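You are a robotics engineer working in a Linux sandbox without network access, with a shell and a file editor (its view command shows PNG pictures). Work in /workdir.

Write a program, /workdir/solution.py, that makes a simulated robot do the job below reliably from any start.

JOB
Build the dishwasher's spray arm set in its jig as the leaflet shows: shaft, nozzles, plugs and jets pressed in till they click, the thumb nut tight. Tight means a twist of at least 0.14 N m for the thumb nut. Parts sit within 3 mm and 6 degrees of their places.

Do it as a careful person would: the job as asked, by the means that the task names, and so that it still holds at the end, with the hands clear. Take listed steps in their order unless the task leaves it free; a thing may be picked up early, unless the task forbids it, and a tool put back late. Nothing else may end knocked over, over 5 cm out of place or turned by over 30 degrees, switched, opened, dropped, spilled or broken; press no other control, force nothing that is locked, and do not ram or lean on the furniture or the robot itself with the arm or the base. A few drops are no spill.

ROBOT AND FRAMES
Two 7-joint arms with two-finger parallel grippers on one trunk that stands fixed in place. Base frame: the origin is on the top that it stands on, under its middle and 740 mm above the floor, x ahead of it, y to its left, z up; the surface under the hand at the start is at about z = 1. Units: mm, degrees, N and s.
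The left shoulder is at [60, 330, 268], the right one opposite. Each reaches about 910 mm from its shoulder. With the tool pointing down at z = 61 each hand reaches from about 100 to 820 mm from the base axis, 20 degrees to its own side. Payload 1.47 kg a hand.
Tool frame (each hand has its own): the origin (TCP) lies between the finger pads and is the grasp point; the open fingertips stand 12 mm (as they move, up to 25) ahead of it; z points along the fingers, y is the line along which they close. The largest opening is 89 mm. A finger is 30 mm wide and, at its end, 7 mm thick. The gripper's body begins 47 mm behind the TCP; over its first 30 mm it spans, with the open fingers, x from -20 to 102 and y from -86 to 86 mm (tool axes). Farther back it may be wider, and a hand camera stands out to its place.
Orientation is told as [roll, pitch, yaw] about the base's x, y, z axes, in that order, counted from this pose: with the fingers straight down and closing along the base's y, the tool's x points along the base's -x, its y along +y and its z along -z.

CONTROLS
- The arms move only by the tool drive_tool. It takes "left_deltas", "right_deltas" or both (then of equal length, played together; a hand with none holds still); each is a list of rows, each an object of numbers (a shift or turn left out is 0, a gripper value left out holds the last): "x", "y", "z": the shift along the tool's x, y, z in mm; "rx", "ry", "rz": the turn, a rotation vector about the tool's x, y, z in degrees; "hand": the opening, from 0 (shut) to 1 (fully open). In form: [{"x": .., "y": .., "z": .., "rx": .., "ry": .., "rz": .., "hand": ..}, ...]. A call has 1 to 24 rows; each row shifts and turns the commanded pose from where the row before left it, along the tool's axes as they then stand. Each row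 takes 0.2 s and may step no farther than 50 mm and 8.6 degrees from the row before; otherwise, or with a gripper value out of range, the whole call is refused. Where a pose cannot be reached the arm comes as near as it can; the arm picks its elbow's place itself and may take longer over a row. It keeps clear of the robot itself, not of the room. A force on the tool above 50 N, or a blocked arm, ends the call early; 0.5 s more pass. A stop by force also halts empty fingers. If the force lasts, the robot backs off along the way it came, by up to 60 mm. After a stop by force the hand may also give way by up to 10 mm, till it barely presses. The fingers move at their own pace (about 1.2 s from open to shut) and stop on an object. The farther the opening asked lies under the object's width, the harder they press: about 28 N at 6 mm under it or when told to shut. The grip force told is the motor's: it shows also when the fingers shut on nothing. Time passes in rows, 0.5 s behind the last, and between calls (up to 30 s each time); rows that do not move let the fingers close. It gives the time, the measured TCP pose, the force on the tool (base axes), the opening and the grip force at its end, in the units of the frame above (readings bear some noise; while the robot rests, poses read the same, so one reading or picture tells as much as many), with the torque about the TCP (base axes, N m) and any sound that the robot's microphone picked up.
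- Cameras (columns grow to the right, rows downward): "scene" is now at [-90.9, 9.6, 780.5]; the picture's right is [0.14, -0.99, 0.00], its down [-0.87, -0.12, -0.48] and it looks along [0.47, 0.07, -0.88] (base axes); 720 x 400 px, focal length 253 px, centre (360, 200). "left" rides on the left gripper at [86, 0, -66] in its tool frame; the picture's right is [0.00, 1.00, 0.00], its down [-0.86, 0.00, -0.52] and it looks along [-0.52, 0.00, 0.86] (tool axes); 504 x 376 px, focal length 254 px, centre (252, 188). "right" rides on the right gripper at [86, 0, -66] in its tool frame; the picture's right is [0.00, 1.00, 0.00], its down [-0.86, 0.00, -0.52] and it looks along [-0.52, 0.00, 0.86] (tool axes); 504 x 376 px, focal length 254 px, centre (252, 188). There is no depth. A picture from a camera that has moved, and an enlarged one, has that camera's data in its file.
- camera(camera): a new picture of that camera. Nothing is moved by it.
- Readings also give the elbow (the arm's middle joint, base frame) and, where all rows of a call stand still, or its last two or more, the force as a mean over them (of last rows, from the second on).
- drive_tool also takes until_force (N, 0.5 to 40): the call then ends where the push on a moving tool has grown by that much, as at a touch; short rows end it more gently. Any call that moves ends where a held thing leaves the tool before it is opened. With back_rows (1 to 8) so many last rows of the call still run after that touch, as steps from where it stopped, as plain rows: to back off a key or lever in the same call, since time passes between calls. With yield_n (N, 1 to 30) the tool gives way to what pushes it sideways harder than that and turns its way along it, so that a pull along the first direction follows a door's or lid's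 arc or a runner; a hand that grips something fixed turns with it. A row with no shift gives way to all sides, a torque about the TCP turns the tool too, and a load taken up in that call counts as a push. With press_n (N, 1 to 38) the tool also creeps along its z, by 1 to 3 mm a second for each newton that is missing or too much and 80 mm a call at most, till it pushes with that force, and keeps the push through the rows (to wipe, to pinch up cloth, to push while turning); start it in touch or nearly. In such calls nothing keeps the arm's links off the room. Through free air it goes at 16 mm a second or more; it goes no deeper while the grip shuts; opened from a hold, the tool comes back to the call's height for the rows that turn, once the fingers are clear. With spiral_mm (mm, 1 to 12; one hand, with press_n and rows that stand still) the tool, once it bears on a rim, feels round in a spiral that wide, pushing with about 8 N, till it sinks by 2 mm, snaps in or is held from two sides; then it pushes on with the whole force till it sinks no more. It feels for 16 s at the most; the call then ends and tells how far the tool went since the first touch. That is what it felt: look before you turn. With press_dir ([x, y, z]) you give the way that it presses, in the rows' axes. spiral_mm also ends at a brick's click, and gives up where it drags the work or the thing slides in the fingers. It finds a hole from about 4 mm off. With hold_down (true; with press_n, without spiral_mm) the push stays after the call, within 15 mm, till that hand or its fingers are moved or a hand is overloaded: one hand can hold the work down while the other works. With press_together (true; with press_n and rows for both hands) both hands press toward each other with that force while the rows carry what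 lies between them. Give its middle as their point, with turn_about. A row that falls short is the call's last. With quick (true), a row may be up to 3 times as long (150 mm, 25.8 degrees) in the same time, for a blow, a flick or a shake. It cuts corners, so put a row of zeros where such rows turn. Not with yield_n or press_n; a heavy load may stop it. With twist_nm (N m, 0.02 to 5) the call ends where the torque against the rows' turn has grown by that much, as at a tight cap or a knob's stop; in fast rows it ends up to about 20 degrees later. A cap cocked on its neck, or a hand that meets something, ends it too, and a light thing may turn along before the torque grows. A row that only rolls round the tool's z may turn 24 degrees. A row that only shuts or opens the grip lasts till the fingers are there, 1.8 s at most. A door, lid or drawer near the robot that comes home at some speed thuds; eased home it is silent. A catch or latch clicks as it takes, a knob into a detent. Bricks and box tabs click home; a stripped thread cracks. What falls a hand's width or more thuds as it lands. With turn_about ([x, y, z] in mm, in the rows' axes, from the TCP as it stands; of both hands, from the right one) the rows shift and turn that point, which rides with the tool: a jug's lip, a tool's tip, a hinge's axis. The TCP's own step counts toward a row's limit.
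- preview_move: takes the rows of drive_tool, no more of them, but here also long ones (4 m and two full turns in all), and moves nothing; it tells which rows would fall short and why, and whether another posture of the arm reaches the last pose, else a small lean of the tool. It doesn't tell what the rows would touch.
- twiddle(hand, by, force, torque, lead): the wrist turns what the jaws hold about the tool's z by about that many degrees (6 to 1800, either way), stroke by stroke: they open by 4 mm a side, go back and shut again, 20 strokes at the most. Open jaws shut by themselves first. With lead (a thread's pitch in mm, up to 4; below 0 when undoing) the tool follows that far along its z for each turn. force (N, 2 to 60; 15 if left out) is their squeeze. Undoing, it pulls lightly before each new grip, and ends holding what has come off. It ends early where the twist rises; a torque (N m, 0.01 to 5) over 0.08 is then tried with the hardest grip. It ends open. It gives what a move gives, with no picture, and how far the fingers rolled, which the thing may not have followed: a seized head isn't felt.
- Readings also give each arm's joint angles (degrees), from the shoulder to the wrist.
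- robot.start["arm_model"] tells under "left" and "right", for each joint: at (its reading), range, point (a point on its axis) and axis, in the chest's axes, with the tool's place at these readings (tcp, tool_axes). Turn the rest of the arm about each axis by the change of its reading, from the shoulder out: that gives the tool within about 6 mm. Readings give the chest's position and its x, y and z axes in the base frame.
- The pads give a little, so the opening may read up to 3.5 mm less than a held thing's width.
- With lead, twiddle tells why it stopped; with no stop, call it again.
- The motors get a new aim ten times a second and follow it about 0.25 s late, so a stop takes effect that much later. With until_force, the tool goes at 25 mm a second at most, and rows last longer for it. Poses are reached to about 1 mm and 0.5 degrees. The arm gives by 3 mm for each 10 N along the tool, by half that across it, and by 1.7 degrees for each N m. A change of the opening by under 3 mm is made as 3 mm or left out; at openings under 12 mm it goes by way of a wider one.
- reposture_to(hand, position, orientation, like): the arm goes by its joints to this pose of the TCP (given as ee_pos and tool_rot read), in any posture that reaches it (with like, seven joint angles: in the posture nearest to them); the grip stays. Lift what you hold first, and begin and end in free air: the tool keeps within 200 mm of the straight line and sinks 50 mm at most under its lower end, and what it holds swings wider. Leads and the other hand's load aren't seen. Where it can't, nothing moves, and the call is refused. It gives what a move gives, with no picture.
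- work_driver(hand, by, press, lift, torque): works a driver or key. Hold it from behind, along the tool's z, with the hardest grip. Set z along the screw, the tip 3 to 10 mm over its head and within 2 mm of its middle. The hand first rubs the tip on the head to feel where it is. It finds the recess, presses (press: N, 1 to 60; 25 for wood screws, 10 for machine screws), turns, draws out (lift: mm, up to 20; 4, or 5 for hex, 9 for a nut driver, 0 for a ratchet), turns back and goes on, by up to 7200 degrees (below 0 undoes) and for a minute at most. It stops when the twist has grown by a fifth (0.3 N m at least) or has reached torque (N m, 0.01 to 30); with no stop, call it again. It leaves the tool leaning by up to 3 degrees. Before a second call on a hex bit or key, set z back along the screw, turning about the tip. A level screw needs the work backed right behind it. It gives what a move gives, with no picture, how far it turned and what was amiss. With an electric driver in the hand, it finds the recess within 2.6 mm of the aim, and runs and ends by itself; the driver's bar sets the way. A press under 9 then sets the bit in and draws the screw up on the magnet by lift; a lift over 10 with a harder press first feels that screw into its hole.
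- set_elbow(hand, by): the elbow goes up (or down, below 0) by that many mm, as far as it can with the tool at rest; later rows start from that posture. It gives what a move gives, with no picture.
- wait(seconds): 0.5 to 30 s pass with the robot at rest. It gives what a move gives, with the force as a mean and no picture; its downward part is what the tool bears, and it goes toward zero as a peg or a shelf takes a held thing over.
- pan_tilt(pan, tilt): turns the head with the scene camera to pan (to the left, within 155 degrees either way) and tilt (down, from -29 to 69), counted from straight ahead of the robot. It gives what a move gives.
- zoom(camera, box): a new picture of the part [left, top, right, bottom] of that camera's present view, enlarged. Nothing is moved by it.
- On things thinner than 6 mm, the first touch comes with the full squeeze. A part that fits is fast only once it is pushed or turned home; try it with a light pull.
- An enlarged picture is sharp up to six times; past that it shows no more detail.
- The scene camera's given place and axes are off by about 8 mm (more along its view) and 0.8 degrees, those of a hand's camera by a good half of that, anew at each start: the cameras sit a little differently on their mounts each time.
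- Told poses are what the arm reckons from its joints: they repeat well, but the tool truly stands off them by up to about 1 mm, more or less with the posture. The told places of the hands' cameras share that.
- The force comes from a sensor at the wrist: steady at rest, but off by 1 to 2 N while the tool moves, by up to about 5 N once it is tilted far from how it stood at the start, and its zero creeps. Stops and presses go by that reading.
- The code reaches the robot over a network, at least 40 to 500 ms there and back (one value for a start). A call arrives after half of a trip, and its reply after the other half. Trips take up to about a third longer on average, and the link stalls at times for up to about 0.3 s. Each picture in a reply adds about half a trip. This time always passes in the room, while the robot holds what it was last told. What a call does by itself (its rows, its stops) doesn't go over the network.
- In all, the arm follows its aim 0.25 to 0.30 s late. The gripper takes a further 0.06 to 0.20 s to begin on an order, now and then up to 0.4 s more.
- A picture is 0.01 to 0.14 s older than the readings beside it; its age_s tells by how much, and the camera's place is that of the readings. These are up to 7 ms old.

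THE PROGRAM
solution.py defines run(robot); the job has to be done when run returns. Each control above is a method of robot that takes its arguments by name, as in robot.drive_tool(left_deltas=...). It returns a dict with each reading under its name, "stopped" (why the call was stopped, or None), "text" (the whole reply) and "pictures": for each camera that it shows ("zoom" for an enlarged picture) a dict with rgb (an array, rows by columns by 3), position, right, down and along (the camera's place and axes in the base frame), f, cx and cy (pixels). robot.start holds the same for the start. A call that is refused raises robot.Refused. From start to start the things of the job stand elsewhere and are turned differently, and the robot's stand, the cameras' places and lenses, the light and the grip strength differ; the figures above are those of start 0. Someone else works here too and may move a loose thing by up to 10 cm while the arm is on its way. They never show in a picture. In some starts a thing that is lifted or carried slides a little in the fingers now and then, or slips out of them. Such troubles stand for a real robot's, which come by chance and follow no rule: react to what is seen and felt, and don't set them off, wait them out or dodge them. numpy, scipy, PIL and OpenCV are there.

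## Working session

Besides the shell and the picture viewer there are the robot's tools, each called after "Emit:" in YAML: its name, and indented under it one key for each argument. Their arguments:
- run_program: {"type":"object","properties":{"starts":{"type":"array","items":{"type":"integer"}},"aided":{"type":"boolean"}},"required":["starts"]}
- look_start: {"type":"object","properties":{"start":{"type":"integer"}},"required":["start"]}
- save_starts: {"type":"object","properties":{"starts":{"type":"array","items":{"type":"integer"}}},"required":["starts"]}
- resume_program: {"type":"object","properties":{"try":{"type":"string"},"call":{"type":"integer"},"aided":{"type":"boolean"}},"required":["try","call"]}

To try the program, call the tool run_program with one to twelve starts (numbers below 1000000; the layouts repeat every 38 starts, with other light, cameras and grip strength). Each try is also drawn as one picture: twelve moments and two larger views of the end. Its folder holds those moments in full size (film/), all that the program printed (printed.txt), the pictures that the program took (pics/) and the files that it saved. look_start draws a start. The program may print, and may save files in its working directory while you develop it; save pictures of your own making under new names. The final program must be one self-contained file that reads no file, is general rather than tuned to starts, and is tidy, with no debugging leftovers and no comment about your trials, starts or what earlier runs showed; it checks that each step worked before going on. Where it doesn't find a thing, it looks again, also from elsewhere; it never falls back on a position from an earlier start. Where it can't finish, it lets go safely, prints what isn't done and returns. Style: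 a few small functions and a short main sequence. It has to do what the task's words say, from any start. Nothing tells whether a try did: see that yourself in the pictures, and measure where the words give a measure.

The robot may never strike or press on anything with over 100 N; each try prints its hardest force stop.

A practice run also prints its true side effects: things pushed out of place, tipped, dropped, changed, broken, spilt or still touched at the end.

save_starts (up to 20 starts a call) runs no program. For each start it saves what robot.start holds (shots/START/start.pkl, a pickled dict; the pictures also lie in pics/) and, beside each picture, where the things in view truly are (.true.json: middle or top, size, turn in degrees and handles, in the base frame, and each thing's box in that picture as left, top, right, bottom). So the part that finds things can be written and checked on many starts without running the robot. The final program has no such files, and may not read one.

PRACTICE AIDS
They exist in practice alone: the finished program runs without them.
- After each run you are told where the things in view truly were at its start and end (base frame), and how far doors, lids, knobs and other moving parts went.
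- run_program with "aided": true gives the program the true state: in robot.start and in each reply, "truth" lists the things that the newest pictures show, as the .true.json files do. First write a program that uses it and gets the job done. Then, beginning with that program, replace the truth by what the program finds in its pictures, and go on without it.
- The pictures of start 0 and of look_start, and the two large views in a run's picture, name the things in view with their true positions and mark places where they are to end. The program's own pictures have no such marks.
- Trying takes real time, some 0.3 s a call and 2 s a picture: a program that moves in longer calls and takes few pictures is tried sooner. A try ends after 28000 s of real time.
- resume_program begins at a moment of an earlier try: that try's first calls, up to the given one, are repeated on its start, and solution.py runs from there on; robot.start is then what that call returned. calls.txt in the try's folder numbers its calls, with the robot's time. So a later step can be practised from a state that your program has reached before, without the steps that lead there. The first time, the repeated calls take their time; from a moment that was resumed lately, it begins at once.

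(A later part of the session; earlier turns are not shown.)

```bash
cd /workdir && wc -l src/*.py && ls runs | tail -15 && cat dev/mk.sh
```

```text
  107 src/a_geom.py
  145 src/b_arm.py
  167 src/c_motion.py
  145 src/d_shapes.py
  277 src/e_vision.py
  260 src/f_bench.py
  213 src/g_job.py
  311 src/h_mount.py
 1625 total
036_start175
036_start177
036_start178
037_start190
037_start192
037_start194
037_start195
037_start197
037_start198
037_start199
037_start200
037_start201
037_start203
037_start204
037_start205
cd /workdir; cat src/*.py dev/trace.py "$@" > solution.py; python3 -c "import solution"; wc -l src/*.py | tail -1
```

```bash
cd /workdir && cat src/g_job.py src/h_mount.py
```

```text
# ---------------------------------------------------------------- taking and putting down

HOVER = 55
ROOM = 14
STAND_UP = (-64, -58, -52, -45)


def grasp(kind, lean=0, tilts=(0,), roll=0):
    """The tool's pose in a part's axes, leaning so far and clear of the table at each tilt of the part.

    Rolled sideways, the fingers go as low as they can.
    """
    pad = frame((0, 0, 5 if roll else kind.grip + (2 if lean else 5)), x=roll) @ frame(y=lean, x=180)
    corners = [(x, y, 0) for x in (-10, 10) for y in (-kind.width / 2 - 10, kind.width / 2 + 10)]
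    for tilt in tilts:
        up = frame(y=tilt)[2, :3]
        pad[:3, 3] += max(0, 6.5 + kind.shape.underside(tilt) - min(moved(pad, corners) @ up)) * up
    return pad @ frame((0, 0, 5 - fingertip(kind.width)))


def grasps(part, straight):
    """Tool poses that take a part, with their costs: along its axis, or in any way that lets it be put down better."""
    kind = part.kind
    if tilt_of(part.pose) > 20:
        return [] if straight else grasps_lying(part)
    ways = [(0, 0)] if straight else [(lean, 0) for lean in (0, -12, 12, -24, 24, 33, -38, -52, -64)]
    ways += [(24, 7), (-52, -4)] if kind.grip > 5 and not straight else []
    most = 0 if straight else {WASH_ARM: 12, RINSE_ARM: 18}.get(kind, 0)
    return [(part.pose @ frame(z=turn) @ frame((shift, 0, 0)) @ grasp(kind, lean, roll=roll),
             abs(lean) / 15 + abs(shift) / 4 + (roll / 8) ** 2)
            for turn in ((-90, 90) if kind in LONG_THINGS else range(0, 360, 15))
            for roll in range(-most, most + 1, 6) for lean, shift in ways]


def grasps_lying(part):
    """Ways to take a part that has fallen over, so as to stand it up or else to lay it on its side."""
    tilt = tilt_of(part.pose)
    on_head = tilt > 160
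    turns = range(0, 360, 30) if on_head else [heading(part.pose[:, 2])]
    ways = [(0, lean, 0) for lean in STAND_UP] + [(90, lean, 0) for lean in range(-140, -50, 10)]
    ways += [(90, lean, 180) for lean in range(-120, -50, 10)]
    return [(frame(part.pose[:3, 3], z=turn, y=tilt) @ grasp(part.kind, lean, [tilt] if on_head else [tilt, after]) @ frame(z=flip),
             after / 10 + abs(lean + 90) / 20) for turn in turns for after, lean, flip in ways if abs(lean + tilt) < 65]


def backed(pose, distance=HOVER):
    return pose @ frame((0, 0, -distance))


def run_up(pose):
    return [backed(pose), backed(pose, 25), pose]


def ways_to_take(bench, part, arms, straight):
    """The grasps that an arm can make, best first, and the opening for them: a narrow one only where it helps."""
    options = [Option(run_up(pose), cost + 6 * bench.blind(backed(pose), part.middle, part) + 3 * (tilt_of(pose @ MOUNT) < 130)
                      + sum(3 for bad in bench.bad_grasps if difference(bad, pose) < 5))
               for pose, cost in grasps(part, straight)]
    widths = part.kind.width + ROOM, part.kind.width + ROOM / 2
    wide, narrow = (bench.rank(options, width, arms if straight else None, bench.blocks(part)) for width in widths)
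    return (wide, widths[0]) if wide and all(wide[0].cost < option.cost + 2 for option in narrow) else (narrow, widths[1])


def handy(bench, poses, kind, arms=None):
    """For each of these grasps of a kind of part, whether one of the arms could make it."""
    options = [Option(run_up(pose)) for pose in poses]
    possible = {id(option.poses) for option in bench.rank(options, kind.width + ROOM, arms)}
    return np.array([id(option.poses) in possible for option in options])


def way_out(bench, part, height):
    """The shift that takes a part from this height to where it can be grasped: into the open, not far, over nothing tall."""
    obstacles = [*bench.blocks()[1:], *bench.columns(), block(np.eye(4), (-FAR, -FAR, 0), (30, FAR, 200))]
    shifts = np.array([way * frame(z=turn)[:3, 0] for way in (25, 50, 80, 120, 170) for turn in range(0, 360, 15)])
    paths = moved(part.pose, part.kind.shape.filling(20)) + np.linspace(0.2 * shifts, shifts, 8)[:, :, None]
    room = distance_to(obstacles, paths[-1] - (0, 0, height)).min(1)
    headroom = distance_to(obstacles, paths + (0, 0, 30)).min((0, 2))
    merit = np.minimum(room, 50) + 5 * np.minimum(headroom, 12) - 0.12 * length(shifts) + 2 * bench.whim * bench.random.random(len(shifts))
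    shifts[:, 2] = -height
    for pose, _ in sorted(grasps(part, False), key=lambda way: way[1])[:2]:
        merit += 15 * handy(bench, [frame(shift) @ pose for shift in shifts], part.kind)
    return shifts[merit.argmax()]


def dislodge(bench, part):
    """Pinches a part that no proper grasp fits, in any way, and lifts it into the open."""
    points, floor = moved(part.pose, part.kind.shape.edges[:, :3]), bench.foot(part.middle)
    floor[2] = max(floor[2], points[:, 2].min())
    width = 2 * length((points - floor)[:, :2]).max()
    width = 6 + (part.kind.width if part.kind in LONG_THINGS else 34 if part.kind is SHAFT else width)
    bench.things.remove(part)
    shift, options = way_out(bench, part, floor[2] - 2), []
    for turn, aside, lean, high in itertools.product(range(0, 360, 15), (0, -6, 6, -11, 11), (0, -40), (0, 1)):
        pad = frame((*floor[:2], max(floor[2] + 7.5, high * (points[:, 2].max() + 2))), z=heading(part.pose[:, 1]) + turn)
        pose = pad @ frame((aside, 0, -lean / 8), y=lean, x=180) @ frame((0, 0, 5 - fingertip(20)))
        if part.kind not in (SHAFT, *LONG_THINGS) or turn % 180 == 90 * (part.kind is SHAFT):
            options.append(Option([backed(pose), pose, backed(pose, 30), frame(shift * (1, 1, 0)) @ backed(pose, 30)],
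                                  abs(aside) / 3 - lean / 20 + 5 * high + 2 * (turn % 90 > 0)))
    option = bench.begin(bench.rank(options, width), width)
    bench.drive(option.arm, option.poses[1], 3, until_force=6)
    bench.grip(option.arm, 0)
    for pose in [*option.poses[2:], frame(shift) @ option.poses[1]]:
        if bench.drive(option.arm, pose, 2, until_force=6):
            break
    bench.grip(option.arm, width)
    bench.drive(option.arm, backed(option.arm.aim, 30), 20)


def approach(bench, part, arms):
    """Brings an open hand in front of a part, if it can one of `arms` and straight; gives the arm and its grasp."""
    for _ in range(4):
        for straight in (True, False):
            ranked, width = ways_to_take(bench, part, arms, straight)
            if ranked:
                break
        if ranked:
            arm, tilt = bench.begin(ranked, width).arm, tilt_of(part.pose)
            bench.call('wait', seconds=0.5)
        if ranked and bench.refresh(arm, part):
            poses = [pose for pose, _ in grasps(part, straight) if difference(backed(pose), arm.pose) < 12]
            if poses and abs(tilt_of(part.pose) - tilt) < 20:
                return arm, min(poses, key=lambda pose: difference(backed(pose), arm.pose))
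        elif not bench.refresh(bench.look(part.middle, 230, (35, 20, 50), part), part):
            raise Failed(f'the {part.kind.name} is not where it was seen')
        elif not ways_to_take(bench, part, arms, False)[0]:
            dislodge(bench, part)
            break
    raise Failed(f'no grasp fits the {part.kind.name} as it lay')


def pick(bench, part, arms):
    """Takes a part up from the table; gives the arm that holds it."""
    try:
        arm, pose = approach(bench, part, arms)
        bench.drive(arm, backed(pose, HOVER - 8))
        bench.drive(arm, pose, 5, until_force=8)
        if difference(arm.pose, pose) < (2.8 if tilt_of(part.pose) < 20 else 5):
            bench.grip(arm, 0)
        if abs(arm.width - part.kind.width + 0.7) > max(2.2, 0.11 * part.kind.width):
            bench.grip(arm, part.kind.width + ROOM / 2)
            bench.drive(arm, backed(pose))
            bench.bad_grasps.append(pose)
            raise Failed(f'the fingers missed the {part.kind.name}')
    except Failed:
        bench.forget(part)
        raise
    bench.things.remove(part)
    arm.carry(part)
    bench.drive(arm, raised(backed(pose, HOVER - 15), 20), 15)
    return arm


def check_hold(arm, picture):
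    """Finds in a picture how the part sits between the fingers, even if it slid or swung; tells how well."""
    kind, view = arm.held.kind, picture.unmasked()
    pad, held = picture.tool @ frame((0, 0, fingertip(arm.width) - 5)), picture.tool @ arm.hold
    pose, support = fit(kind.shape, held, [view], (1.5, 0.3, 0.1, 0.3, 2, 1), 2.5, pad)
    if kind in SMALL_PARTS and (support < 0.5 or length(moved(pose - held, (0, 0, kind.grip))) > 1.4):
        slid = [(kind.shape, pad @ frame((0, 0, slide), y=swing) @ inverse(pad) @ held)
                for slide in range(-12, 9) for swing in range(-35, 36, 5)]
        fits = [fit(kind.shape, guess, [view], (0.1, 0.3, 3, 0.3, 4, 1), 2.5, pad) for _, _, guess in match(view, slid, 0)[:4]]
        pose, support = max([(pose, support - 0.1), *fits], key=lambda result: result[1])
    arm.hold = inverse(picture.tool) @ pose
    return support


def release(bench, arm):
    """Opens the fingers a little and draws them back; gives the part where they left it."""
    part = arm.held
    part.pose, part.pictures = arm.pose @ arm.hold, ()
    arm.carry(None)
    bench.grip(arm, part.kind.width + 8)
    bench.drive(arm, raised(backed(arm.aim), 5), 20)
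    return part


def free_spots(bench, giver, takers):
    """Level places on the table with room around them, in reach of the giver and of one of the takers, each with a cost."""
    spots, blocks = bench.spots, bench.blocks()[1:] + bench.columns()
    room = np.minimum(distance_to(blocks, spots), distance_to(blocks, spots + (0, 0, 180)) - 60)
    own, *others = [np.abs(length(spots - arm.base) - 450) for arm in (giver, *takers)]
    reach = np.min(others, 0)
    merit = np.minimum(room, 70) - 0.2 * reach + 20 * (distance_to(bench.mats, spots) < 0) - 30 * np.minimum(bench.doubt, 1)
    merit[(np.abs(distance_to(bench.mats, spots)) < 25) | (room < 35) | (reach > 260) | (own > 320)] = -np.inf
    count, apart = (60, 35) if giver.held.kind in LONG_THINGS else (10, 70)
    for _ in range(count):
        if merit.max() > -np.inf:
            best = spots[merit.argmax()]
            yield bench.foot(best), -merit.max() / 30
            merit[length(spots - best) < apart] = -np.inf


def put_down(bench, arm, arms):
    """Puts the held part where one of the arms can take it better: upright if the grip allows it, else on its side."""
    kind, ahead = arm.held.kind, inverse(arm.hold)[:3, 2]
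    options, obstacles, points = [], bench.blocks()[1:] + bench.columns(), kind.shape.filling(20)
    spots = [*free_spots(bench, arm, arms), (bench.foot(arm.held.middle), 2)]
    for tilt in (0,) if kind in LONG_THINGS else (0, 90):
        now = inverse(arm.hold @ frame(z=heading(ahead) if tilt else 0))
        then = grasp(kind, STAND_UP[0] if tilt else 0, [tilt, 0]) @ frame(z=90 * (kind in LONG_THINGS))
        places = [(rest_pose(kind, spot, heading(arm.held.pose[:, 0]) + turn, tilt), cost + tilt / 5)
                  for spot, cost in spots for turn in range(0, 360, 30)]
        places = [(place, cost) for place, cost in places
                  if tilt_of(place @ now) > 105 and distance_to(obstacles, moved(place, points)).min() > 8]
        good = handy(bench, [place @ then for place, _ in places], kind, None if tilt else arms)
        options += [Option([raised(place @ now, 50), place @ now, raised(backed(place @ now), 5)], cost + 8 * (not is_good))
                    for (place, cost), is_good in zip(places, good)]
    pose = bench.begin(bench.rank(options, kind.width + 8, [arm])).poses[1]
    bench.drive(arm, raised(pose, 10), 15)
    bench.drive(arm, raised(pose, -4), 0.6, until_force=3)
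    bench.things.append(release(bench, arm))


# ---------------------------------------------------------------- mounting

PRESSED_IN = (SHAFT, *STEMMED)
NUT_TORQUE = 0.22
NUT_LEAD = 1.25
# The shaft's end meets the palm when it is this far behind the TCP.
PALM = 42.5
# An arm that pushes down bends outward by this share of what it bends up.
SPLAY = 0.42


@dataclass
class Seat:
    """Where a kind of part belongs in the axes of the thing that takes it, and how far it slides in or on."""
    kind: Kind
    base: Thing
    place: tuple
    depth: float
    tried: bool = False
    fast: bool = False

    @property
    def home(self):
        return self.base.pose @ frame(self.place)

    @property
    def mark(self):
        """The point to aim by: the mouth of a hole, or the middle of what is free of the shaft."""
        return moved(self.home, (0, 0, self.depth if self.kind in PRESSED_IN else self.depth / 2))

    def tool(self, hold, near):
        """The tool's pose with the held part at home, turned as little as may be from the pose `near`."""
        turn = heading((inverse(self.home) @ near @ hold)[:, 0])
        return self.home @ frame(z=round(turn / self.kind.symmetry) * self.kind.symmetry) @ inverse(hold)

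    def lowest(self, tool):
        """That pose, raised to keep the palm off the shaft's end."""
        return raised(tool, max(0, self.home[2, 3] + self.depth - PALM - tool[2, 3]))


def ways_in(bench, seat, hold, arms):
    """The ways to bring a held part from where its seat is in view down onto it, best first."""
    options = []
    for turn in range(-90, 270, max(seat.kind.symmetry, 30)):
        home = seat.tool(hold, frame(z=turn, x=180))
        for aside in (-70, 70) if seat.kind in LONG_THINGS else (0,):
            above = raised(home, seat.depth + 35) @ frame((0, aside, 0))
            cost = 6 * bench.blind(above, seat.mark + (0, 0, 6), seat.base)
            options.append(Option([above, raised(home, seat.depth), seat.lowest(home)], cost))
    return bench.rank(options, seat.kind.width + 8, arms)


def locate(bench, seat, picture, part, extent):
    """Corrects the place of the jig and all in it by the edges near a seat that the part leaves in view."""
    origin, edges = frame(seat.mark * (1, 1, 0)), []
    for thing in [seat.base] if seat.kind in PRESSED_IN else [thing for thing in bench.things if thing.mounted]:
        own = thing.kind.shape.seen_from(moved(inverse(thing.pose), picture.eye))
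        points = moved(thing.pose, own[:, :3])
        keep = (length(points - seat.mark) < extent) & ~hidden(bench.clutter(thing, -0.5) + part.blocks(), picture.eye, points)
        edges += list(np.hstack([points - origin[:3, 3], own[:, 3:] @ thing.pose[:3, :3].T])[keep])
    if not edges:
        return False
    shape = Shape(edges, middle=seat.mark[2])
    slack = (2, 2, 0.05, 0, 0, seat.kind in PRESSED_IN or extent > 200)
    fits = [fit(shape, pose, [picture], slack, 3) for pose in (origin, match(picture, [(shape, origin)], 10)[0][2])]
    pose, support = max(fits, key=lambda result: result[1] - 0.01 * difference(result[0], origin))
    for thing in bench.things:
        if thing.mounted and support > 0.35:
            thing.pose = pose @ inverse(origin) @ thing.pose
    return support > 0.35


def over(arm, seat, height=0):
    """The tool's pose with the held part this high over the mouth of its seat."""
    return raised(seat.tool(arm.hold, arm.aim), seat.depth + height)


def line_up(bench, arm, seat):
    """Brings the held part over the mouth of its seat, by a look at both."""
    bench.begin(ways_in(bench, seat, arm.hold, [arm]))
    bench.call('wait', seconds=0.5)
    part = Thing(seat.kind, arm.pose @ arm.hold)
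    picture = bench.portrait(arm, part)
    if check_hold(arm, picture) < 0.35 or tilt_of(arm.hold) < 170:
        raise Failed(f'the {seat.kind.name} sits askew in the fingers')
    if seat.kind in LONG_THINGS:
        locate(bench, seat, picture, part, 250)
    if not locate(bench, seat, bench.picture(arm, seat.mark, 90), part, 45 + seat.depth / 2):
        raise Failed(f'the seat of the {seat.kind.name} was not made out')
    bench.drive(arm, over(arm, seat, 10), 20)


def sunk(arm, seat):
    """How far the held part is in its hole or on the shaft."""
    return seat.home[2, 3] + seat.depth - (arm.pose @ arm.hold)[2, 3]


def bear(bench, arm, pose, lead, step=1, **feel):
    """Has the tool bear straight down at this pose, the arm bent by `lead` mm; tells whether it was stopped."""
    inward = (arm.base - pose[:3, 3]) * (1, 1, 0)
    goal = frame(lead * (SPLAY * inward / length(inward) - (0, 0, 1))) @ pose
    stopped = bench.drive(arm, goal, step, **feel)
    arm.aim = arm.aim if stopped else goal
    return stopped


def shove(bench, arm, force):
    """Pushes straight down, step by step, till it clicks or takes the force; tells whether it clicked."""
    start, clicks = arm.pose, bench.clicks
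    for depth in np.arange(2.5, 32, 2.5):
        gone = start[2, 3] - arm.pose[2, 3]
        if bear(bench, arm, raised(start, -gone), depth - gone) or bench.clicks > clicks or arm.force[2] > force:
            break
    bench.drive(arm, arm.pose, 3)
    return bench.clicks > clicks


def find_hole(bench, arm, seat):
    """Touches the rim with the held part's stem, then dabs round the hole till the stem dips in; tells whether it did."""
    rim = frame(6.5 * seat.base.pose[:3, 0]) @ over(arm, seat)
    bear(bench, arm, rim, -9, 30)
    if not bear(bench, arm, rim, 6, 0.6, until_force=3):
        return False
    # The camera cannot tell how far along its line of sight the part is; the touch does.
    sight = moved(arm.hold, (0, 0, 17)) - MOUNT[:3, 3]
    arm.hold = frame(-sunk(arm, seat) * sight / sight[2] * (0.8, 0, 1)) @ arm.hold
    for aside in ((0, 0), (-1.3, 0), (1.3, 0), (0, -1.3), (0, 1.3), (-2.6, 0), (2.6, 0)):
        dipped = over(arm, seat, -1.3) @ frame((*aside, 0))
        bench.drive(arm, raised(dipped, 6.3), 4)
        bear(bench, arm, dipped, 0, 1.3)
        bear(bench, arm, dipped, 2, 0.7)
        if sunk(arm, seat) > 0.85:
            return True
    return False


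def press_in(bench, arm, seat):
    """Pushes the held part into its hole; tells whether it clicked, or is at least seen to stand in the hole."""
    if seat.kind is SHAFT:
        bench.drive(arm, over(arm, seat, -7), 0.7, yield_n=1, until_force=7)
    elif not find_hole(bench, arm, seat):
        return False
    if shove(bench, arm, 26):
        return True
    check_hold(arm, bench.picture(arm, seat.mark + (0, 0, 8), 70).behind(seat.base.blocks()))
    return tilt_of(arm.pose @ arm.hold) < 10 and sunk(arm, seat) > 0.5


def slide_on(bench, arm, seat):
    """Lowers the held part onto the shaft, feeling round where it bears on the end or the shoulder; tells whether it went on."""
    way, enough, spirals = (6, 2.5, (4,)) if seat.kind is NUT else (24, 19.5, (4, 3))
    bench.drive(arm, over(arm, seat, 3), 2, until_force=6)
    bench.drive(arm, over(arm, seat, -way), 0.7, yield_n=1, until_force=7)
    for spiral in spirals:
        if sunk(arm, seat) < enough:
            bench.play(arm, [{'z': 0}] * 3, press_n=9, spiral_mm=spiral)
    if sunk(arm, seat) > enough and seat.kind is not NUT:
        bench.drive(arm, seat.lowest(raised(arm.aim, sunk(arm, seat) - seat.depth)), 3, yield_n=2, until_force=8)
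    return sunk(arm, seat) > enough


def tighten(bench, arm, seat):
    """Turns the nut between the fingers until it takes the torque, and draws the hand back."""
    arm.carry(None)
    for _ in range(6):
        reply = bench.call('twiddle', hand=arm.name, by=1800, force=15, torque=NUT_TORQUE, lead=NUT_LEAD)
        if reply['stopped'] or arm.pose[2, 3] < (seat.home @ grasp(NUT))[2, 3] - 3:
            break
    seat.fast = 'torque asked for' in str(reply['stopped'])
    bench.grip(arm, NUT.width + ROOM)
    bench.drive(arm, backed(arm.aim), 20)


def set_in(bench, arm, seat):
    """Takes the held part to its seat and as far home as the grip allows, and lets go of it."""
    seat.tried = True
    clicks = bench.clicks
    line_up(bench, arm, seat)
    if not (press_in if seat.kind in PRESSED_IN else slide_on)(bench, arm, seat):
        bench.drive(arm, raised(arm.pose, 35), 5)
        raise Failed(f'the {seat.kind.name} did not find its way in')
    if seat.kind is NUT:
        tighten(bench, arm, seat)
    else:
        release(bench, arm)
        seat.fast = bench.clicks > clicks


def is_in(bench, seat, short=0):
    """Looks, from up to three sides, whether the part is in its seat, at most about `short` mm from home."""
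    kind = seat.kind
    for _ in range(3):
        part = Thing(kind, seat.home)
        arm = bench.look(part.middle + (0, 0, 8), 300 if kind in LONG_THINGS else 230, (40, 30, 50, 20), seat.base)
        picture = bench.portrait(arm, part)
        locate(bench, seat, picture, part, 250 if kind in LONG_THINGS else 45 + seat.depth / 2)
        view = picture.behind(bench.clutter(margin=-0.5))
        guess = match(view, [(kind.shape, raised(seat.home, height)) for height in range(12)], 1)[0][2]
        pose, support = fit(kind.shape, guess, [view], (0.2, 0.2, 2, 1, 1, 1), 2)
        if support > FOUND and has_colour(view, kind, pose) and length((pose - seat.home)[:3, 3]) < short + 4:
            return True
    return False


def come_down(bench, seat, tool, width):
    """Lowers an empty hand onto a seat till it touches, or is at the pose `tool` in the part's axes; gives the arm."""
    poses = [seat.home @ frame(z=turn) @ tool for turn in range(0, 360, 30)]
    option = bench.begin(bench.rank([Option([raised(pose, seat.depth + 15), seat.lowest(pose)]) for pose in poses], width), width)
    bench.drive(option.arm, option.poses[1], 1, until_force=4 if seat.kind in PRESSED_IN else 8)
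    return option.arm


def push_home(bench, seat):
    """Pushes a part down with the fingertips, shut or astride the shaft; tells whether it is home then."""
    width, clicks = 0 if seat.kind in PRESSED_IN else 18, bench.clicks
    arm = come_down(bench, seat, frame((0, 0, seat.kind.shape.height + fingertip(width)), x=180), width)
    if seat.kind in PRESSED_IN:
        shove(bench, arm, 31)
    bench.drive(arm, raised(arm.pose, 75), 15)
    return bench.clicks > clicks or is_in(bench, seat)


def settle(bench, seat):
    """Makes sure of a part that was let go at its seat and helps it home if need be; tells whether it is there."""
    if seat.kind in PRESSED_IN:
        return seat.fast or (is_in(bench, seat, seat.depth) and push_home(bench, seat))
    if seat.kind is not NUT:
        return is_in(bench, seat) or push_home(bench, seat)
    if not seat.fast and is_in(bench, seat, seat.depth):
        tighten(bench, come_down(bench, seat, raised(grasp(NUT), 6), NUT.width + ROOM), seat)
    return seat.fast and is_in(bench, seat)


def attempt(bench, seat, arms):
    """One go at filling a seat with one of these arms; tells whether it is filled now."""
    for arm in bench.arms:
        if arm.held:
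            seat.tried = False
            put_down(bench, arm, arms)
    if not seat.tried:
        arm = pick(bench, bench.find(seat.kind), arms)
        if arm not in arms or min(tilt_of(arm.pose), tilt_of(arm.hold)) < 173:
            return False
        try:
            set_in(bench, arm, seat)
        except NoWay:
            arms[:] = [other for other in arms if other is not arm] or arms
            raise
    if not settle(bench, seat):
        seat.tried = False
        bench.forget(Thing(seat.kind, raised(seat.home, seat.depth)))
        raise Failed(f'the {seat.kind.name} is not in its seat')
    return True


def mount(bench, seat):
    """Fetches a part and mounts it, trying again when something goes amiss; gives the mounted part."""
    arms = [arm for arm in bench.arms if ways_in(bench, seat, inverse(grasp(seat.kind)), [arm])]
    for tries in range(16):
        bench.whim = 1.5 * max(0, tries - 2)
        try:
            if attempt(bench, seat, arms):
                bench.things.append(Thing(seat.kind, seat.home, mounted=True))
                return bench.things[-1]
        except Failed as failure:
            print(f'Setback: {failure}')
            if isinstance(failure, Missing):
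                break
    raise Failed(f'the {seat.kind.name} and the parts after it are not mounted')


def build(bench):
    def stack(kind, height):
        return mount(bench, Seat(kind, shaft, (0, 0, height), SHAFT.shape.height - height))

    def fill(kind, bar, holes):
        for hole in holes:
            mount(bench, Seat(kind, bar, (0, hole, bar.kind.shape.height - STEM), STEM))

    shaft = mount(bench, Seat(SHAFT, bench.jig, (0, 0, 14), 12))
    stack(RING, 20)
    stack(BUSH, 28)
    wash_arm = stack(WASH_ARM, 38)
    fill(PLUG, wash_arm, (-167, 167))
    fill(NOZZLE, wash_arm, (-45, 45, -85, 85, -125, 125))
    stack(SLEEVE, 58)
    rinse_arm = stack(RINSE_ARM, 82)
    fill(JET, rinse_arm, (-75, -165, 75, 165))
    stack(BUSH, 98)
    stack(NUT, 108)


def stand_clear(bench):
    """Puts down whatever is still held, and parks both arms."""
    for arm in bench.arms:
        try:
            if arm.held:
                put_down(bench, arm, bench.arms)
            bench.park(arm)
        except Failed as failure:
            print(f'The {arm.name} hand stays where it is: {failure}')


def run(robot):
    bench = Bench(robot)
    try:
        bench.survey()
        build(bench)
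    except Failed as failure:
        print(f'Not done: {failure}')
    stand_clear(bench)
```

```bash
cd /workdir && cat src/a_geom.py src/b_arm.py src/c_motion.py
```

```text
"""Builds the dishwasher's spray arm set in its jig, in the order of the leaflet.

Lengths are in mm, poses are 4 x 4 matrices in the base frame, joint angles are in radians.
"""
import copy
import itertools
from dataclasses import dataclass

import cv2
import numpy as np
from scipy import ndimage
from scipy.spatial.transform import Rotation


class Failed(Exception):
    """A step did not work out."""


class Missing(Failed):
    """A part is nowhere to be seen."""


class NoWay(Failed):
    """An arm cannot get to where it should go."""


# ---------------------------------------------------------------- geometry

def frame(origin=(0, 0, 0), **turns):
    """A pose at `origin`, turned about its own axes by so many degrees, in the order given."""
    pose = np.eye(4)
    pose[:3, 3] = origin
    for axis, angle in turns.items():
        pose[:3, :3] = pose[:3, :3] @ cv2.Rodrigues(np.radians(angle) * np.eye(3)['xyz'.index(axis)])[0]
    return pose


def nudge(six):
    """The pose made of a shift and a rotation vector in degrees."""
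    pose = frame(six[:3])
    pose[:3, :3] = cv2.Rodrigues(np.radians(np.array(six[3:], float)))[0]
    return pose


def raised(pose, height):
    return frame((0, 0, height)) @ pose


def moved(pose, points):
    return np.asarray(points) @ pose[:3, :3].T + pose[:3, 3]


def heading(vector):
    return np.degrees(np.arctan2(vector[1], vector[0]))


def length(vectors):
    return np.linalg.norm(vectors, axis=-1)


def angle_between(a, b):
    return np.degrees(np.arctan2(length(np.cross(a[:3], b[:3])), np.dot(a[:3], b[:3])))


def tilt_of(pose):
    return angle_between(pose[:, 2], (0, 0, 1))


def difference(a, b):
    """How unlike two poses are: mm and degrees added up."""
    return length(a[:3, 3] - b[:3, 3]) + np.degrees(length(cv2.Rodrigues(a[:3, :3].T @ b[:3, :3])[0].ravel()))


inverse = np.linalg.inv


def block(pose, low, high, margin=0):
    """An obstacle: the box between two corners in the axes of `pose`, grown by a margin."""
    low, high = np.array(low, float), np.array(high, float)
    return inverse(pose @ frame((low + high) / 2)), (high - low) / 2, margin


def pillar(foot, radius, height):
    """The blocks that make up an upright cylinder."""
    return [block(frame(foot, z=turn), (-radius, -0.42 * radius, 0), (radius, 0.42 * radius, height)) for turn in (0, 45, 90, 135)]


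def distance_to(blocks, points):
    """Distance from each point to the nearest block, below zero inside one."""
    nearest = np.full(points.shape[:-1], np.inf)
    for to_local, half, margin in blocks:
        out = np.abs(moved(to_local, points)) - half
        nearest = np.minimum(nearest, length(np.maximum(out, 0)) + np.minimum(out.max(-1), 0) - margin)
    return nearest


def hidden(blocks, eye, points):
    """Which points lie in or behind a block, seen from the eye."""
    behind = np.zeros(np.shape(points)[:-1], bool)
    for to_local, half, margin in blocks:
        start = moved(to_local, eye)
        way = moved(to_local, points) - start + 1e-9
        a, b = (-half - margin - start) / way, (half + margin - start) / way
        behind |= np.maximum(np.minimum(a, b).max(-1), 0) < np.minimum(np.maximum(a, b).min(-1), 1)
    return behind


# ---------------------------------------------------------------- the arms

OPEN = 88.9
STRAIGHT_DOWN = frame(y=180)
PARKED = np.radians([0, -30, 0, 105, 0, 135, 0])


def fingertip(width):
    """How far the fingertips stand ahead of the TCP at this opening."""
    return np.sqrt(55 ** 2 - (width / 2 - 9) ** 2) - 30


def finger_balls(width):
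    """Balls (x, y, z, radius) in tool axes that fill the finger on the +y side."""
    rows = [(3.5, 3.5, 4, (-11.5, -4, 4, 11.5)), (6.5, 14, 7, (-9, 0, 9)), (8, 28, 10, (-8, 8)),
            (14, 45, 14, (-6, 6)), (22, 62, 20, (0,))]
    return np.array([(x, width / 2 + out, fingertip(width) - back, r) for out, back, r, xs in rows for x in xs])


def hand_balls(width):
    side = np.vstack([finger_balls(width), (0, 35 + 0.3 * width, -70, 25)])
    body = [(0, 0, -70, 23), (0, 0, -118, 56), (0, 0, -170, 46), (88, 0, -78, 30), (55, 0, -108, 30)]
    return np.vstack([side, side * (1, -1, 1, 1), body])


class Arm:
    """Kinematics and shape of one arm, with its last readings and what it carries."""

    def __init__(self, name, start):
        model = start['arm_model'][name]
        chest = frame(start['chest position'])
        chest[:3, :3] = np.transpose(start['chest axes'])
        tool = frame(model['tcp'])
        tool[:3, :3] = np.transpose(model['tool_axes'])
        self.name, self.model_tool, self.model_q = name, chest @ tool, np.radians(model['at'])
        self.low, self.high = np.radians(model['range']).T
        self.points = moved(chest, model['point'])
        self.axes = np.array(model['axis']) @ chest[:3, :3].T
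        self.axes /= length(self.axes)[:, None]
        self.base = self.points[0] * (1, 1, 0)
        self.held, self.hold, self.load = None, None, []
        self.camera_error, self.cast, self.aim = np.eye(4), 1, np.eye(4)
        self.read(start)

    def read(self, reply):
        self.q = np.radians(reply[self.name + '_joint angles'])
        roll, pitch, yaw = reply[self.name + '_tool_rot']
        self.pose = frame(reply[self.name + '_ee_pos'], z=yaw, y=pitch, x=roll) @ STRAIGHT_DOWN
        self.width = reply[self.name + '_grip_width']
        self.force = np.array(reply[self.name + '_force'])
        self.note_aim(self.aim)

    def note_aim(self, pose):
        """Keeps the pose that the tool was told to take, from which the next rows count, unless it ended elsewhere."""
        self.aim = pose if difference(pose, self.pose) < 2 else self.pose

    def carry(self, part):
        """Notes the part, or None, as held: as it lay, but drawn to the middle and squared up by the pads."""
        self.held, self.load = part, []
        if part:
            pad = frame((0, 0, fingertip(self.width) - 5))
            hold = inverse(self.pose @ pad) @ part.pose
            square = np.degrees(np.cross(hold[:3, 2], hold[:3, 2] * (1, 0, 1)))
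            self.hold = pad @ nudge((0, 0, 0, *square)) @ hold
            self.hold[1, 3] = 0
            self.load = [(*point, 0) for point in moved(self.hold, part.kind.shape.filling(40))]

    def links(self, q):
        """For each posture, how the base and the seven links have moved from the model's posture."""
        links = [np.tile(np.eye(4), (len(q), 1, 1))]
        for angle, axis, point in zip((q - self.model_q).T[..., None, None], self.axes, self.points):
            cross, step = np.cross(np.eye(3), axis), links[0].copy()
            step[:, :3, :3] += np.sin(angle) * cross + (1 - np.cos(angle)) * (cross @ cross)
            step[:, :3, 3] = point - step[:, :3, :3] @ point
            links.append(links[-1] @ step)
        return np.stack(links, 1)

    def tool(self, q):
        return self.links(q)[:, 7] @ self.model_tool

    def solve(self, goals, q, rounds=30):
        """Postures near `q` that put the tool at the goals, and which of them get there."""
        for _ in range(rounds):
            links = self.links(q)
            tool = links[:, 7] @ self.model_tool
            axes = np.einsum('njab,jb->nja', links[:, :7, :3, :3], self.axes)
            points = np.einsum('njab,jb->nja', links[:, :7, :3, :3], self.points) + links[:, :7, :3, 3]
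            turn = Rotation.from_matrix(goals[..., :3, :3] @ tool[:, :3, :3].transpose(0, 2, 1)).as_rotvec()
            error = np.hstack([(goals[..., :3, 3] - tool[:, :3, 3]) / 300, turn])
            jacobian = np.dstack([np.cross(axes, tool[:, None, :3, 3] - points) / 300, axes])
            normal = jacobian.transpose(0, 2, 1) @ jacobian + 1e-3 * np.eye(6)
            step = (jacobian @ np.linalg.solve(normal, error[..., None]))[..., 0]
            step /= np.maximum(1, np.abs(step).max(1, keepdims=True) / 0.4)
            q = np.clip(q + step, self.low + 0.07, self.high - 0.07)
        return q, length(error) < 1e-3

    def seeds(self, goal):
        """Starting guesses for `solve`: the present posture, elbow up or aside, wrist either way."""
        swing = heading(goal[:3, 3] - self.base) * np.sign(self.axes[0, 2])
        guesses = [(swing, 0, 0, 80, 0, 80, 0), (swing, -10, 0, 50, 160, -50, 0), (swing, -10, 0, 50, -160, -50, 0)]
        for side in (-1, 1):
            guesses += [(swing + 35 * side, 10, -40 * side, 70, 0, 70, 0),
                        (swing + 30 * side, 0, 0, 60, 90 * side, 80, 0), (swing + 30 * side, 0, 0, 60, -90 * side, 80, 0)]
        return np.vstack([self.q, np.radians(guesses)])

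    def may_take(self, q):
        """Which postures are open to the arm now.

        The wrist keeps off the base's axis, where the elbow strays from its place; with a load it stays bent the same way.
        """
        wrist = self.links(q)[:, 4, :2] @ (*self.points[4], 1)
        return (length(wrist - self.base[:2]) > 148) & ((q[:, 5] * self.q[5] > 0) | (self.held is None))

    def balls(self, q, width):
        """Balls that fill the arm in each posture: centres, radii and their rank from base to hand."""
        shoulder, _, upper, elbow, wrist = self.points[:5]
        bend = wrist + self.axes[4] * ((elbow - wrist) @ self.axes[4])
        inward = self.axes * np.sign(self.axes[0, 2])
        rows = [(0, 0, *self.base + (x, 0, z), r) for x, z, r in ((16, 71, 65), (0, 105, 76), (0, 140, 76), (0, 175, 76), (0, 210, 76))]
        rows += [(2, 1, *shoulder + u * (upper - shoulder) + side * inward[1], r) for u, side, r in
                 ((0, 0, 62), (0, 90, 52), (0.33, 90, 55), (0.38, 0, 60), (0.66, 0, 52), (0.9, 0, 58))]
        rows += [(3, 2, *elbow + side * inward[3], 55) for side in (-60, 0, 55)]
        rows += [(4, 3, *bend + u * (wrist - bend) + side * inward[3], r) for u, side, r in
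                 ((0.1, -60, 52), (0.15, 0, 55), (0.36, 0, 50), (0.55, 0, 46), (0.77, 0, 52))]
        rows += [(5, 4, *wrist + side * inward[5], r) for side, r in ((0, 50), (-50, 42))]
        rows += [(6, 5, *moved(self.model_tool, (0, 0, z)), 48) for z in (-250, -210)]
        rows += [(7, 6, *moved(self.model_tool, b[:3]), b[3]) for b in [*hand_balls(width), *self.load]]
        rows = np.array(rows)
        links = self.links(q)[:, rows[:, 0].astype(int), :3]
        return np.einsum('nmab,mb->nma', links[..., :3], rows[:, 2:5]) + links[..., 3], rows[:, 5], rows[:, 1]

    def clearance(self, q, width, blocks, other, other_q, with_load=False):
        """For each posture, the least gap to the blocks, to the arm itself and to the other arm."""
        if len(q) > 300:
            return np.hstack([self.clearance(half, width, blocks, other, other_q, with_load) for half in np.array_split(q, 2)])
        centres, radii, rank = self.balls(q, width)
        gaps = (distance_to(blocks, centres) - radii - 9 * (rank < 5))[:, (rank > 0) & ((radii > 0) | with_load)].min(1)
        a, b = np.nonzero(rank[:, None] - rank >= 3)
        radii = radii + (11 + 0.3 * radii) * (radii < 24)
        own = length(centres[:, a] - centres[:, b]) - radii[a] - radii[b] - 8 * (rank[b] > 0)
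        others, other_radii, other_rank = other.balls(other_q[None], other.width)
        between = length(centres[:, :, None] - others[0]) - radii[:, None] - other_radii - 27 * (other_rank > 0)
        return np.minimum.reduce([gaps, own.min(1), between.min((1, 2))])


# ---------------------------------------------------------------- moving

@dataclass
class Option:
    """One way to do a step: the tool poses it passes in turn, and what they need."""
    poses: list
    cost: float = 0
    arm: Arm = None
    q: np.ndarray = None


class Mover:
    """Plans and makes the moves of both arms among the obstacles that `blocks()` lists."""

    def __init__(self, robot):
        self.robot = robot
        self.arms = [Arm(name, robot.start) for name in ('left', 'right')]
        self.random = np.random.default_rng(0)
        self.whim = 0

    def blocks(self):
        raise NotImplementedError

    def other(self, arm):
        return self.arms[arm is self.arms[0]]

    def call(self, control, **arguments):
        reply = getattr(self.robot, control)(**arguments)
        for arm in self.arms:
            arm.read(reply)
        return reply

    def rank(self, options, width, arms=None, blocks=None, other_q=PARKED):
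        """The options that an arm can follow without touching anything, each with its posture, best first."""
        blocks, ranked = blocks or self.blocks(), []
        for arm in (arms or self.arms) if options else ():
            seeds = [arm.seeds(option.poses[0]) for option in options]
            index = np.repeat(np.arange(len(options)), len(seeds[0]))
            q, first, gap, strain = np.vstack(seeds), None, np.full(len(index), np.inf), np.zeros(len(index))
            for goals in np.array([option.poses for option in options]).transpose(1, 0, 2, 3):
                if not len(index):
                    break
                before = q
                q, good = arm.solve(goals[index], q, 30 if first is None else 8)
                if first is None:
                    first, good = q, good & arm.may_take(q)
                else:
                    good &= np.abs(q - before).max(1) < 0.9
                gap[good] = np.minimum(gap[good], arm.clearance(q[good], width, blocks, self.other(arm), other_q))
                spare = np.minimum(q - arm.low, arm.high - q).min(1)
                strain = np.maximum(strain, 4 * np.maximum(0, 0.35 - spare) + 4 * np.maximum(0, 0.3 - np.abs(q[:, 5])))
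                good &= gap > 0
                index, q, first, gap, strain = index[good], q[good], first[good], gap[good], strain[good]
            whim = self.whim * self.random.random(len(options))
            for i, q, gap, strain in zip(index, first, gap, strain):
                odd = 0.6 * abs(q[2]) + 0.4 * abs(q[4]) + whim[i]
                cost = options[i].cost + 0.4 * np.abs(q - arm.q).max() + odd + strain + 0.25 * max(0, 10 - gap)
                ranked.append(Option(options[i].poses, cost, arm, q))
        return sorted(ranked, key=lambda option: option.cost)

    def route(self, arm, goal):
        """Postures by which the arm gets to the goal posture, or None."""
        other = self.other(arm)
        blocks = self.blocks() + [block(np.eye(4), (-2000, -2000, -100), (2000, 2000, 25))]

        def gaps(q):
            return arm.clearance(q, arm.width, blocks, other, other.q, with_load=True)

        def free(a, b):
            steps = int(np.abs(b - a).max() / 0.04) + 3
            gap = gaps(np.linspace(a, b, steps))
            from_end = np.minimum(gap[0] + np.arange(steps), gap[-1] + np.arange(steps)[::-1])
            return np.all(gap >= np.minimum(15, from_end - 3))

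        def lifted(q):
            tool = arm.tool(q[None])[0]
            for height in (240, 190, 150):
                up, good = arm.solve(raised(tool, max(0, height - tool[2, 3])), q[None], 10)
                if good[0] and gaps(up)[0] > 10 and free(q, up[0]):
                    return up[0]
            return q

        if free(arm.q, goal):
            return [goal]
        a, b = lifted(arm.q), lifted(goal)
        spread = self.random.normal(size=(240, 7)) * np.linspace(0.1, 0.9, 240)[:, None]
        vias = (a + b) / 2 + self.random.random((240, 1)) * (PARKED - (a + b) / 2) + spread
        vias = np.clip(vias, arm.low + 0.1, arm.high - 0.1)
        vias = sorted(vias[(gaps(vias) > 25) & arm.may_take(vias)], key=lambda via: length(via - a) + length(via - b))
        for way in [[a], [b], [a, b]] + [[a, via, b] for via in vias]:
            way = [arm.q, *way, goal]
            if all(free(p, q) for p, q in zip(way, way[1:])):
                for i in range(len(way) - 2, 0, -1):
                    if free(way[i - 1], way[i + 1]):
                        del way[i]
                return way[1:]
        return None

    def swing(self, arm, q):
        """One straight move in the joints, split where the tool would stray far from a straight line."""
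        path = arm.tool(np.linspace(arm.q, q, 9))
        places = path[:, :3, 3]
        sag = min(places[0, 2], places[-1, 2]) - places[:, 2].min()
        if sag > 35 or length(places - np.linspace(places[0], places[-1], 9)).max() > 160:
            self.swing(arm, (arm.q + q) / 2)
            self.swing(arm, q)
        elif np.abs(q - arm.q).max() > 0.003:
            angles = Rotation.from_matrix((path[-1] @ STRAIGHT_DOWN)[:3, :3]).as_euler('xyz', degrees=True)
            try:
                reply = self.call('reposture_to', hand=arm.name, position=places[-1].tolist(),
                                  orientation=angles.tolist(), like=np.degrees(q).tolist())
            except self.robot.Refused as refusal:
                raise NoWay(f'a move was refused: {refusal}') from None
            arm.note_aim(path[-1])
            if reply['stopped']:
                raise NoWay(f'a move was stopped: {reply["stopped"]}')

    def travel(self, arm, q):
        way = self.route(arm, q)
        if way is None:
            raise NoWay(f'the {arm.name} arm has no free way')
        for posture in way:
            self.swing(arm, posture)

    def park(self, arm):
        if np.abs(arm.q - PARKED).max() > 0.1:
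            self.travel(arm, PARKED)

    def begin(self, ranked, width=None):
        """Takes an arm to the first pose of the best option that it can get to."""
        reason, tried = 'no arm reaches there', []
        for option in ranked:
            if len(tried) < 10 and all(np.abs(option.q - q).max() > 0.4 for q in tried):
                try:
                    self.park(self.other(option.arm))
                    if width is not None:
                        self.grip(option.arm, width)
                    self.travel(option.arm, option.q)
                    return option
                except NoWay as failure:
                    reason = failure
                    tried.append(option.q)
        raise NoWay(reason)

    def drive(self, arm, goal, step=30, **feel):
        """A straight move of the tool, in rows of `step` mm; tells whether it was stopped."""
        start, arm.aim = arm.aim, goal
        turn = Rotation.from_matrix(start[:3, :3].T @ goal[:3, :3]).as_rotvec(degrees=True)
        shift = (goal - start)[:3, 3]
        count = min(24, int(max(length(shift) / step, length(turn) / 8)) + 1)
        rows = []
        for i in range(count):
            local = shift / count @ (start @ nudge((0, 0, 0, *turn * i / count)))[:3, :3]
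            rows.append(dict(zip(('x', 'y', 'z', 'rx', 'ry', 'rz'), map(float, (*local, *turn / count)))))
        stopped = self.play(arm, rows, **feel)['stopped']
        if stopped:
            arm.note_aim(frame(shift * ((arm.pose - goal)[:3, 3] @ shift) / (shift @ shift + 1e-9)) @ goal)
        return bool(stopped)

    def grip(self, arm, width):
        if abs(arm.width - width) > 1.5:
            self.play(arm, [{'hand': float(width / OPEN)}])

    def play(self, arm, rows, **feel):
        return self.call('drive_tool', **{arm.name + '_deltas': rows}, **feel)
```

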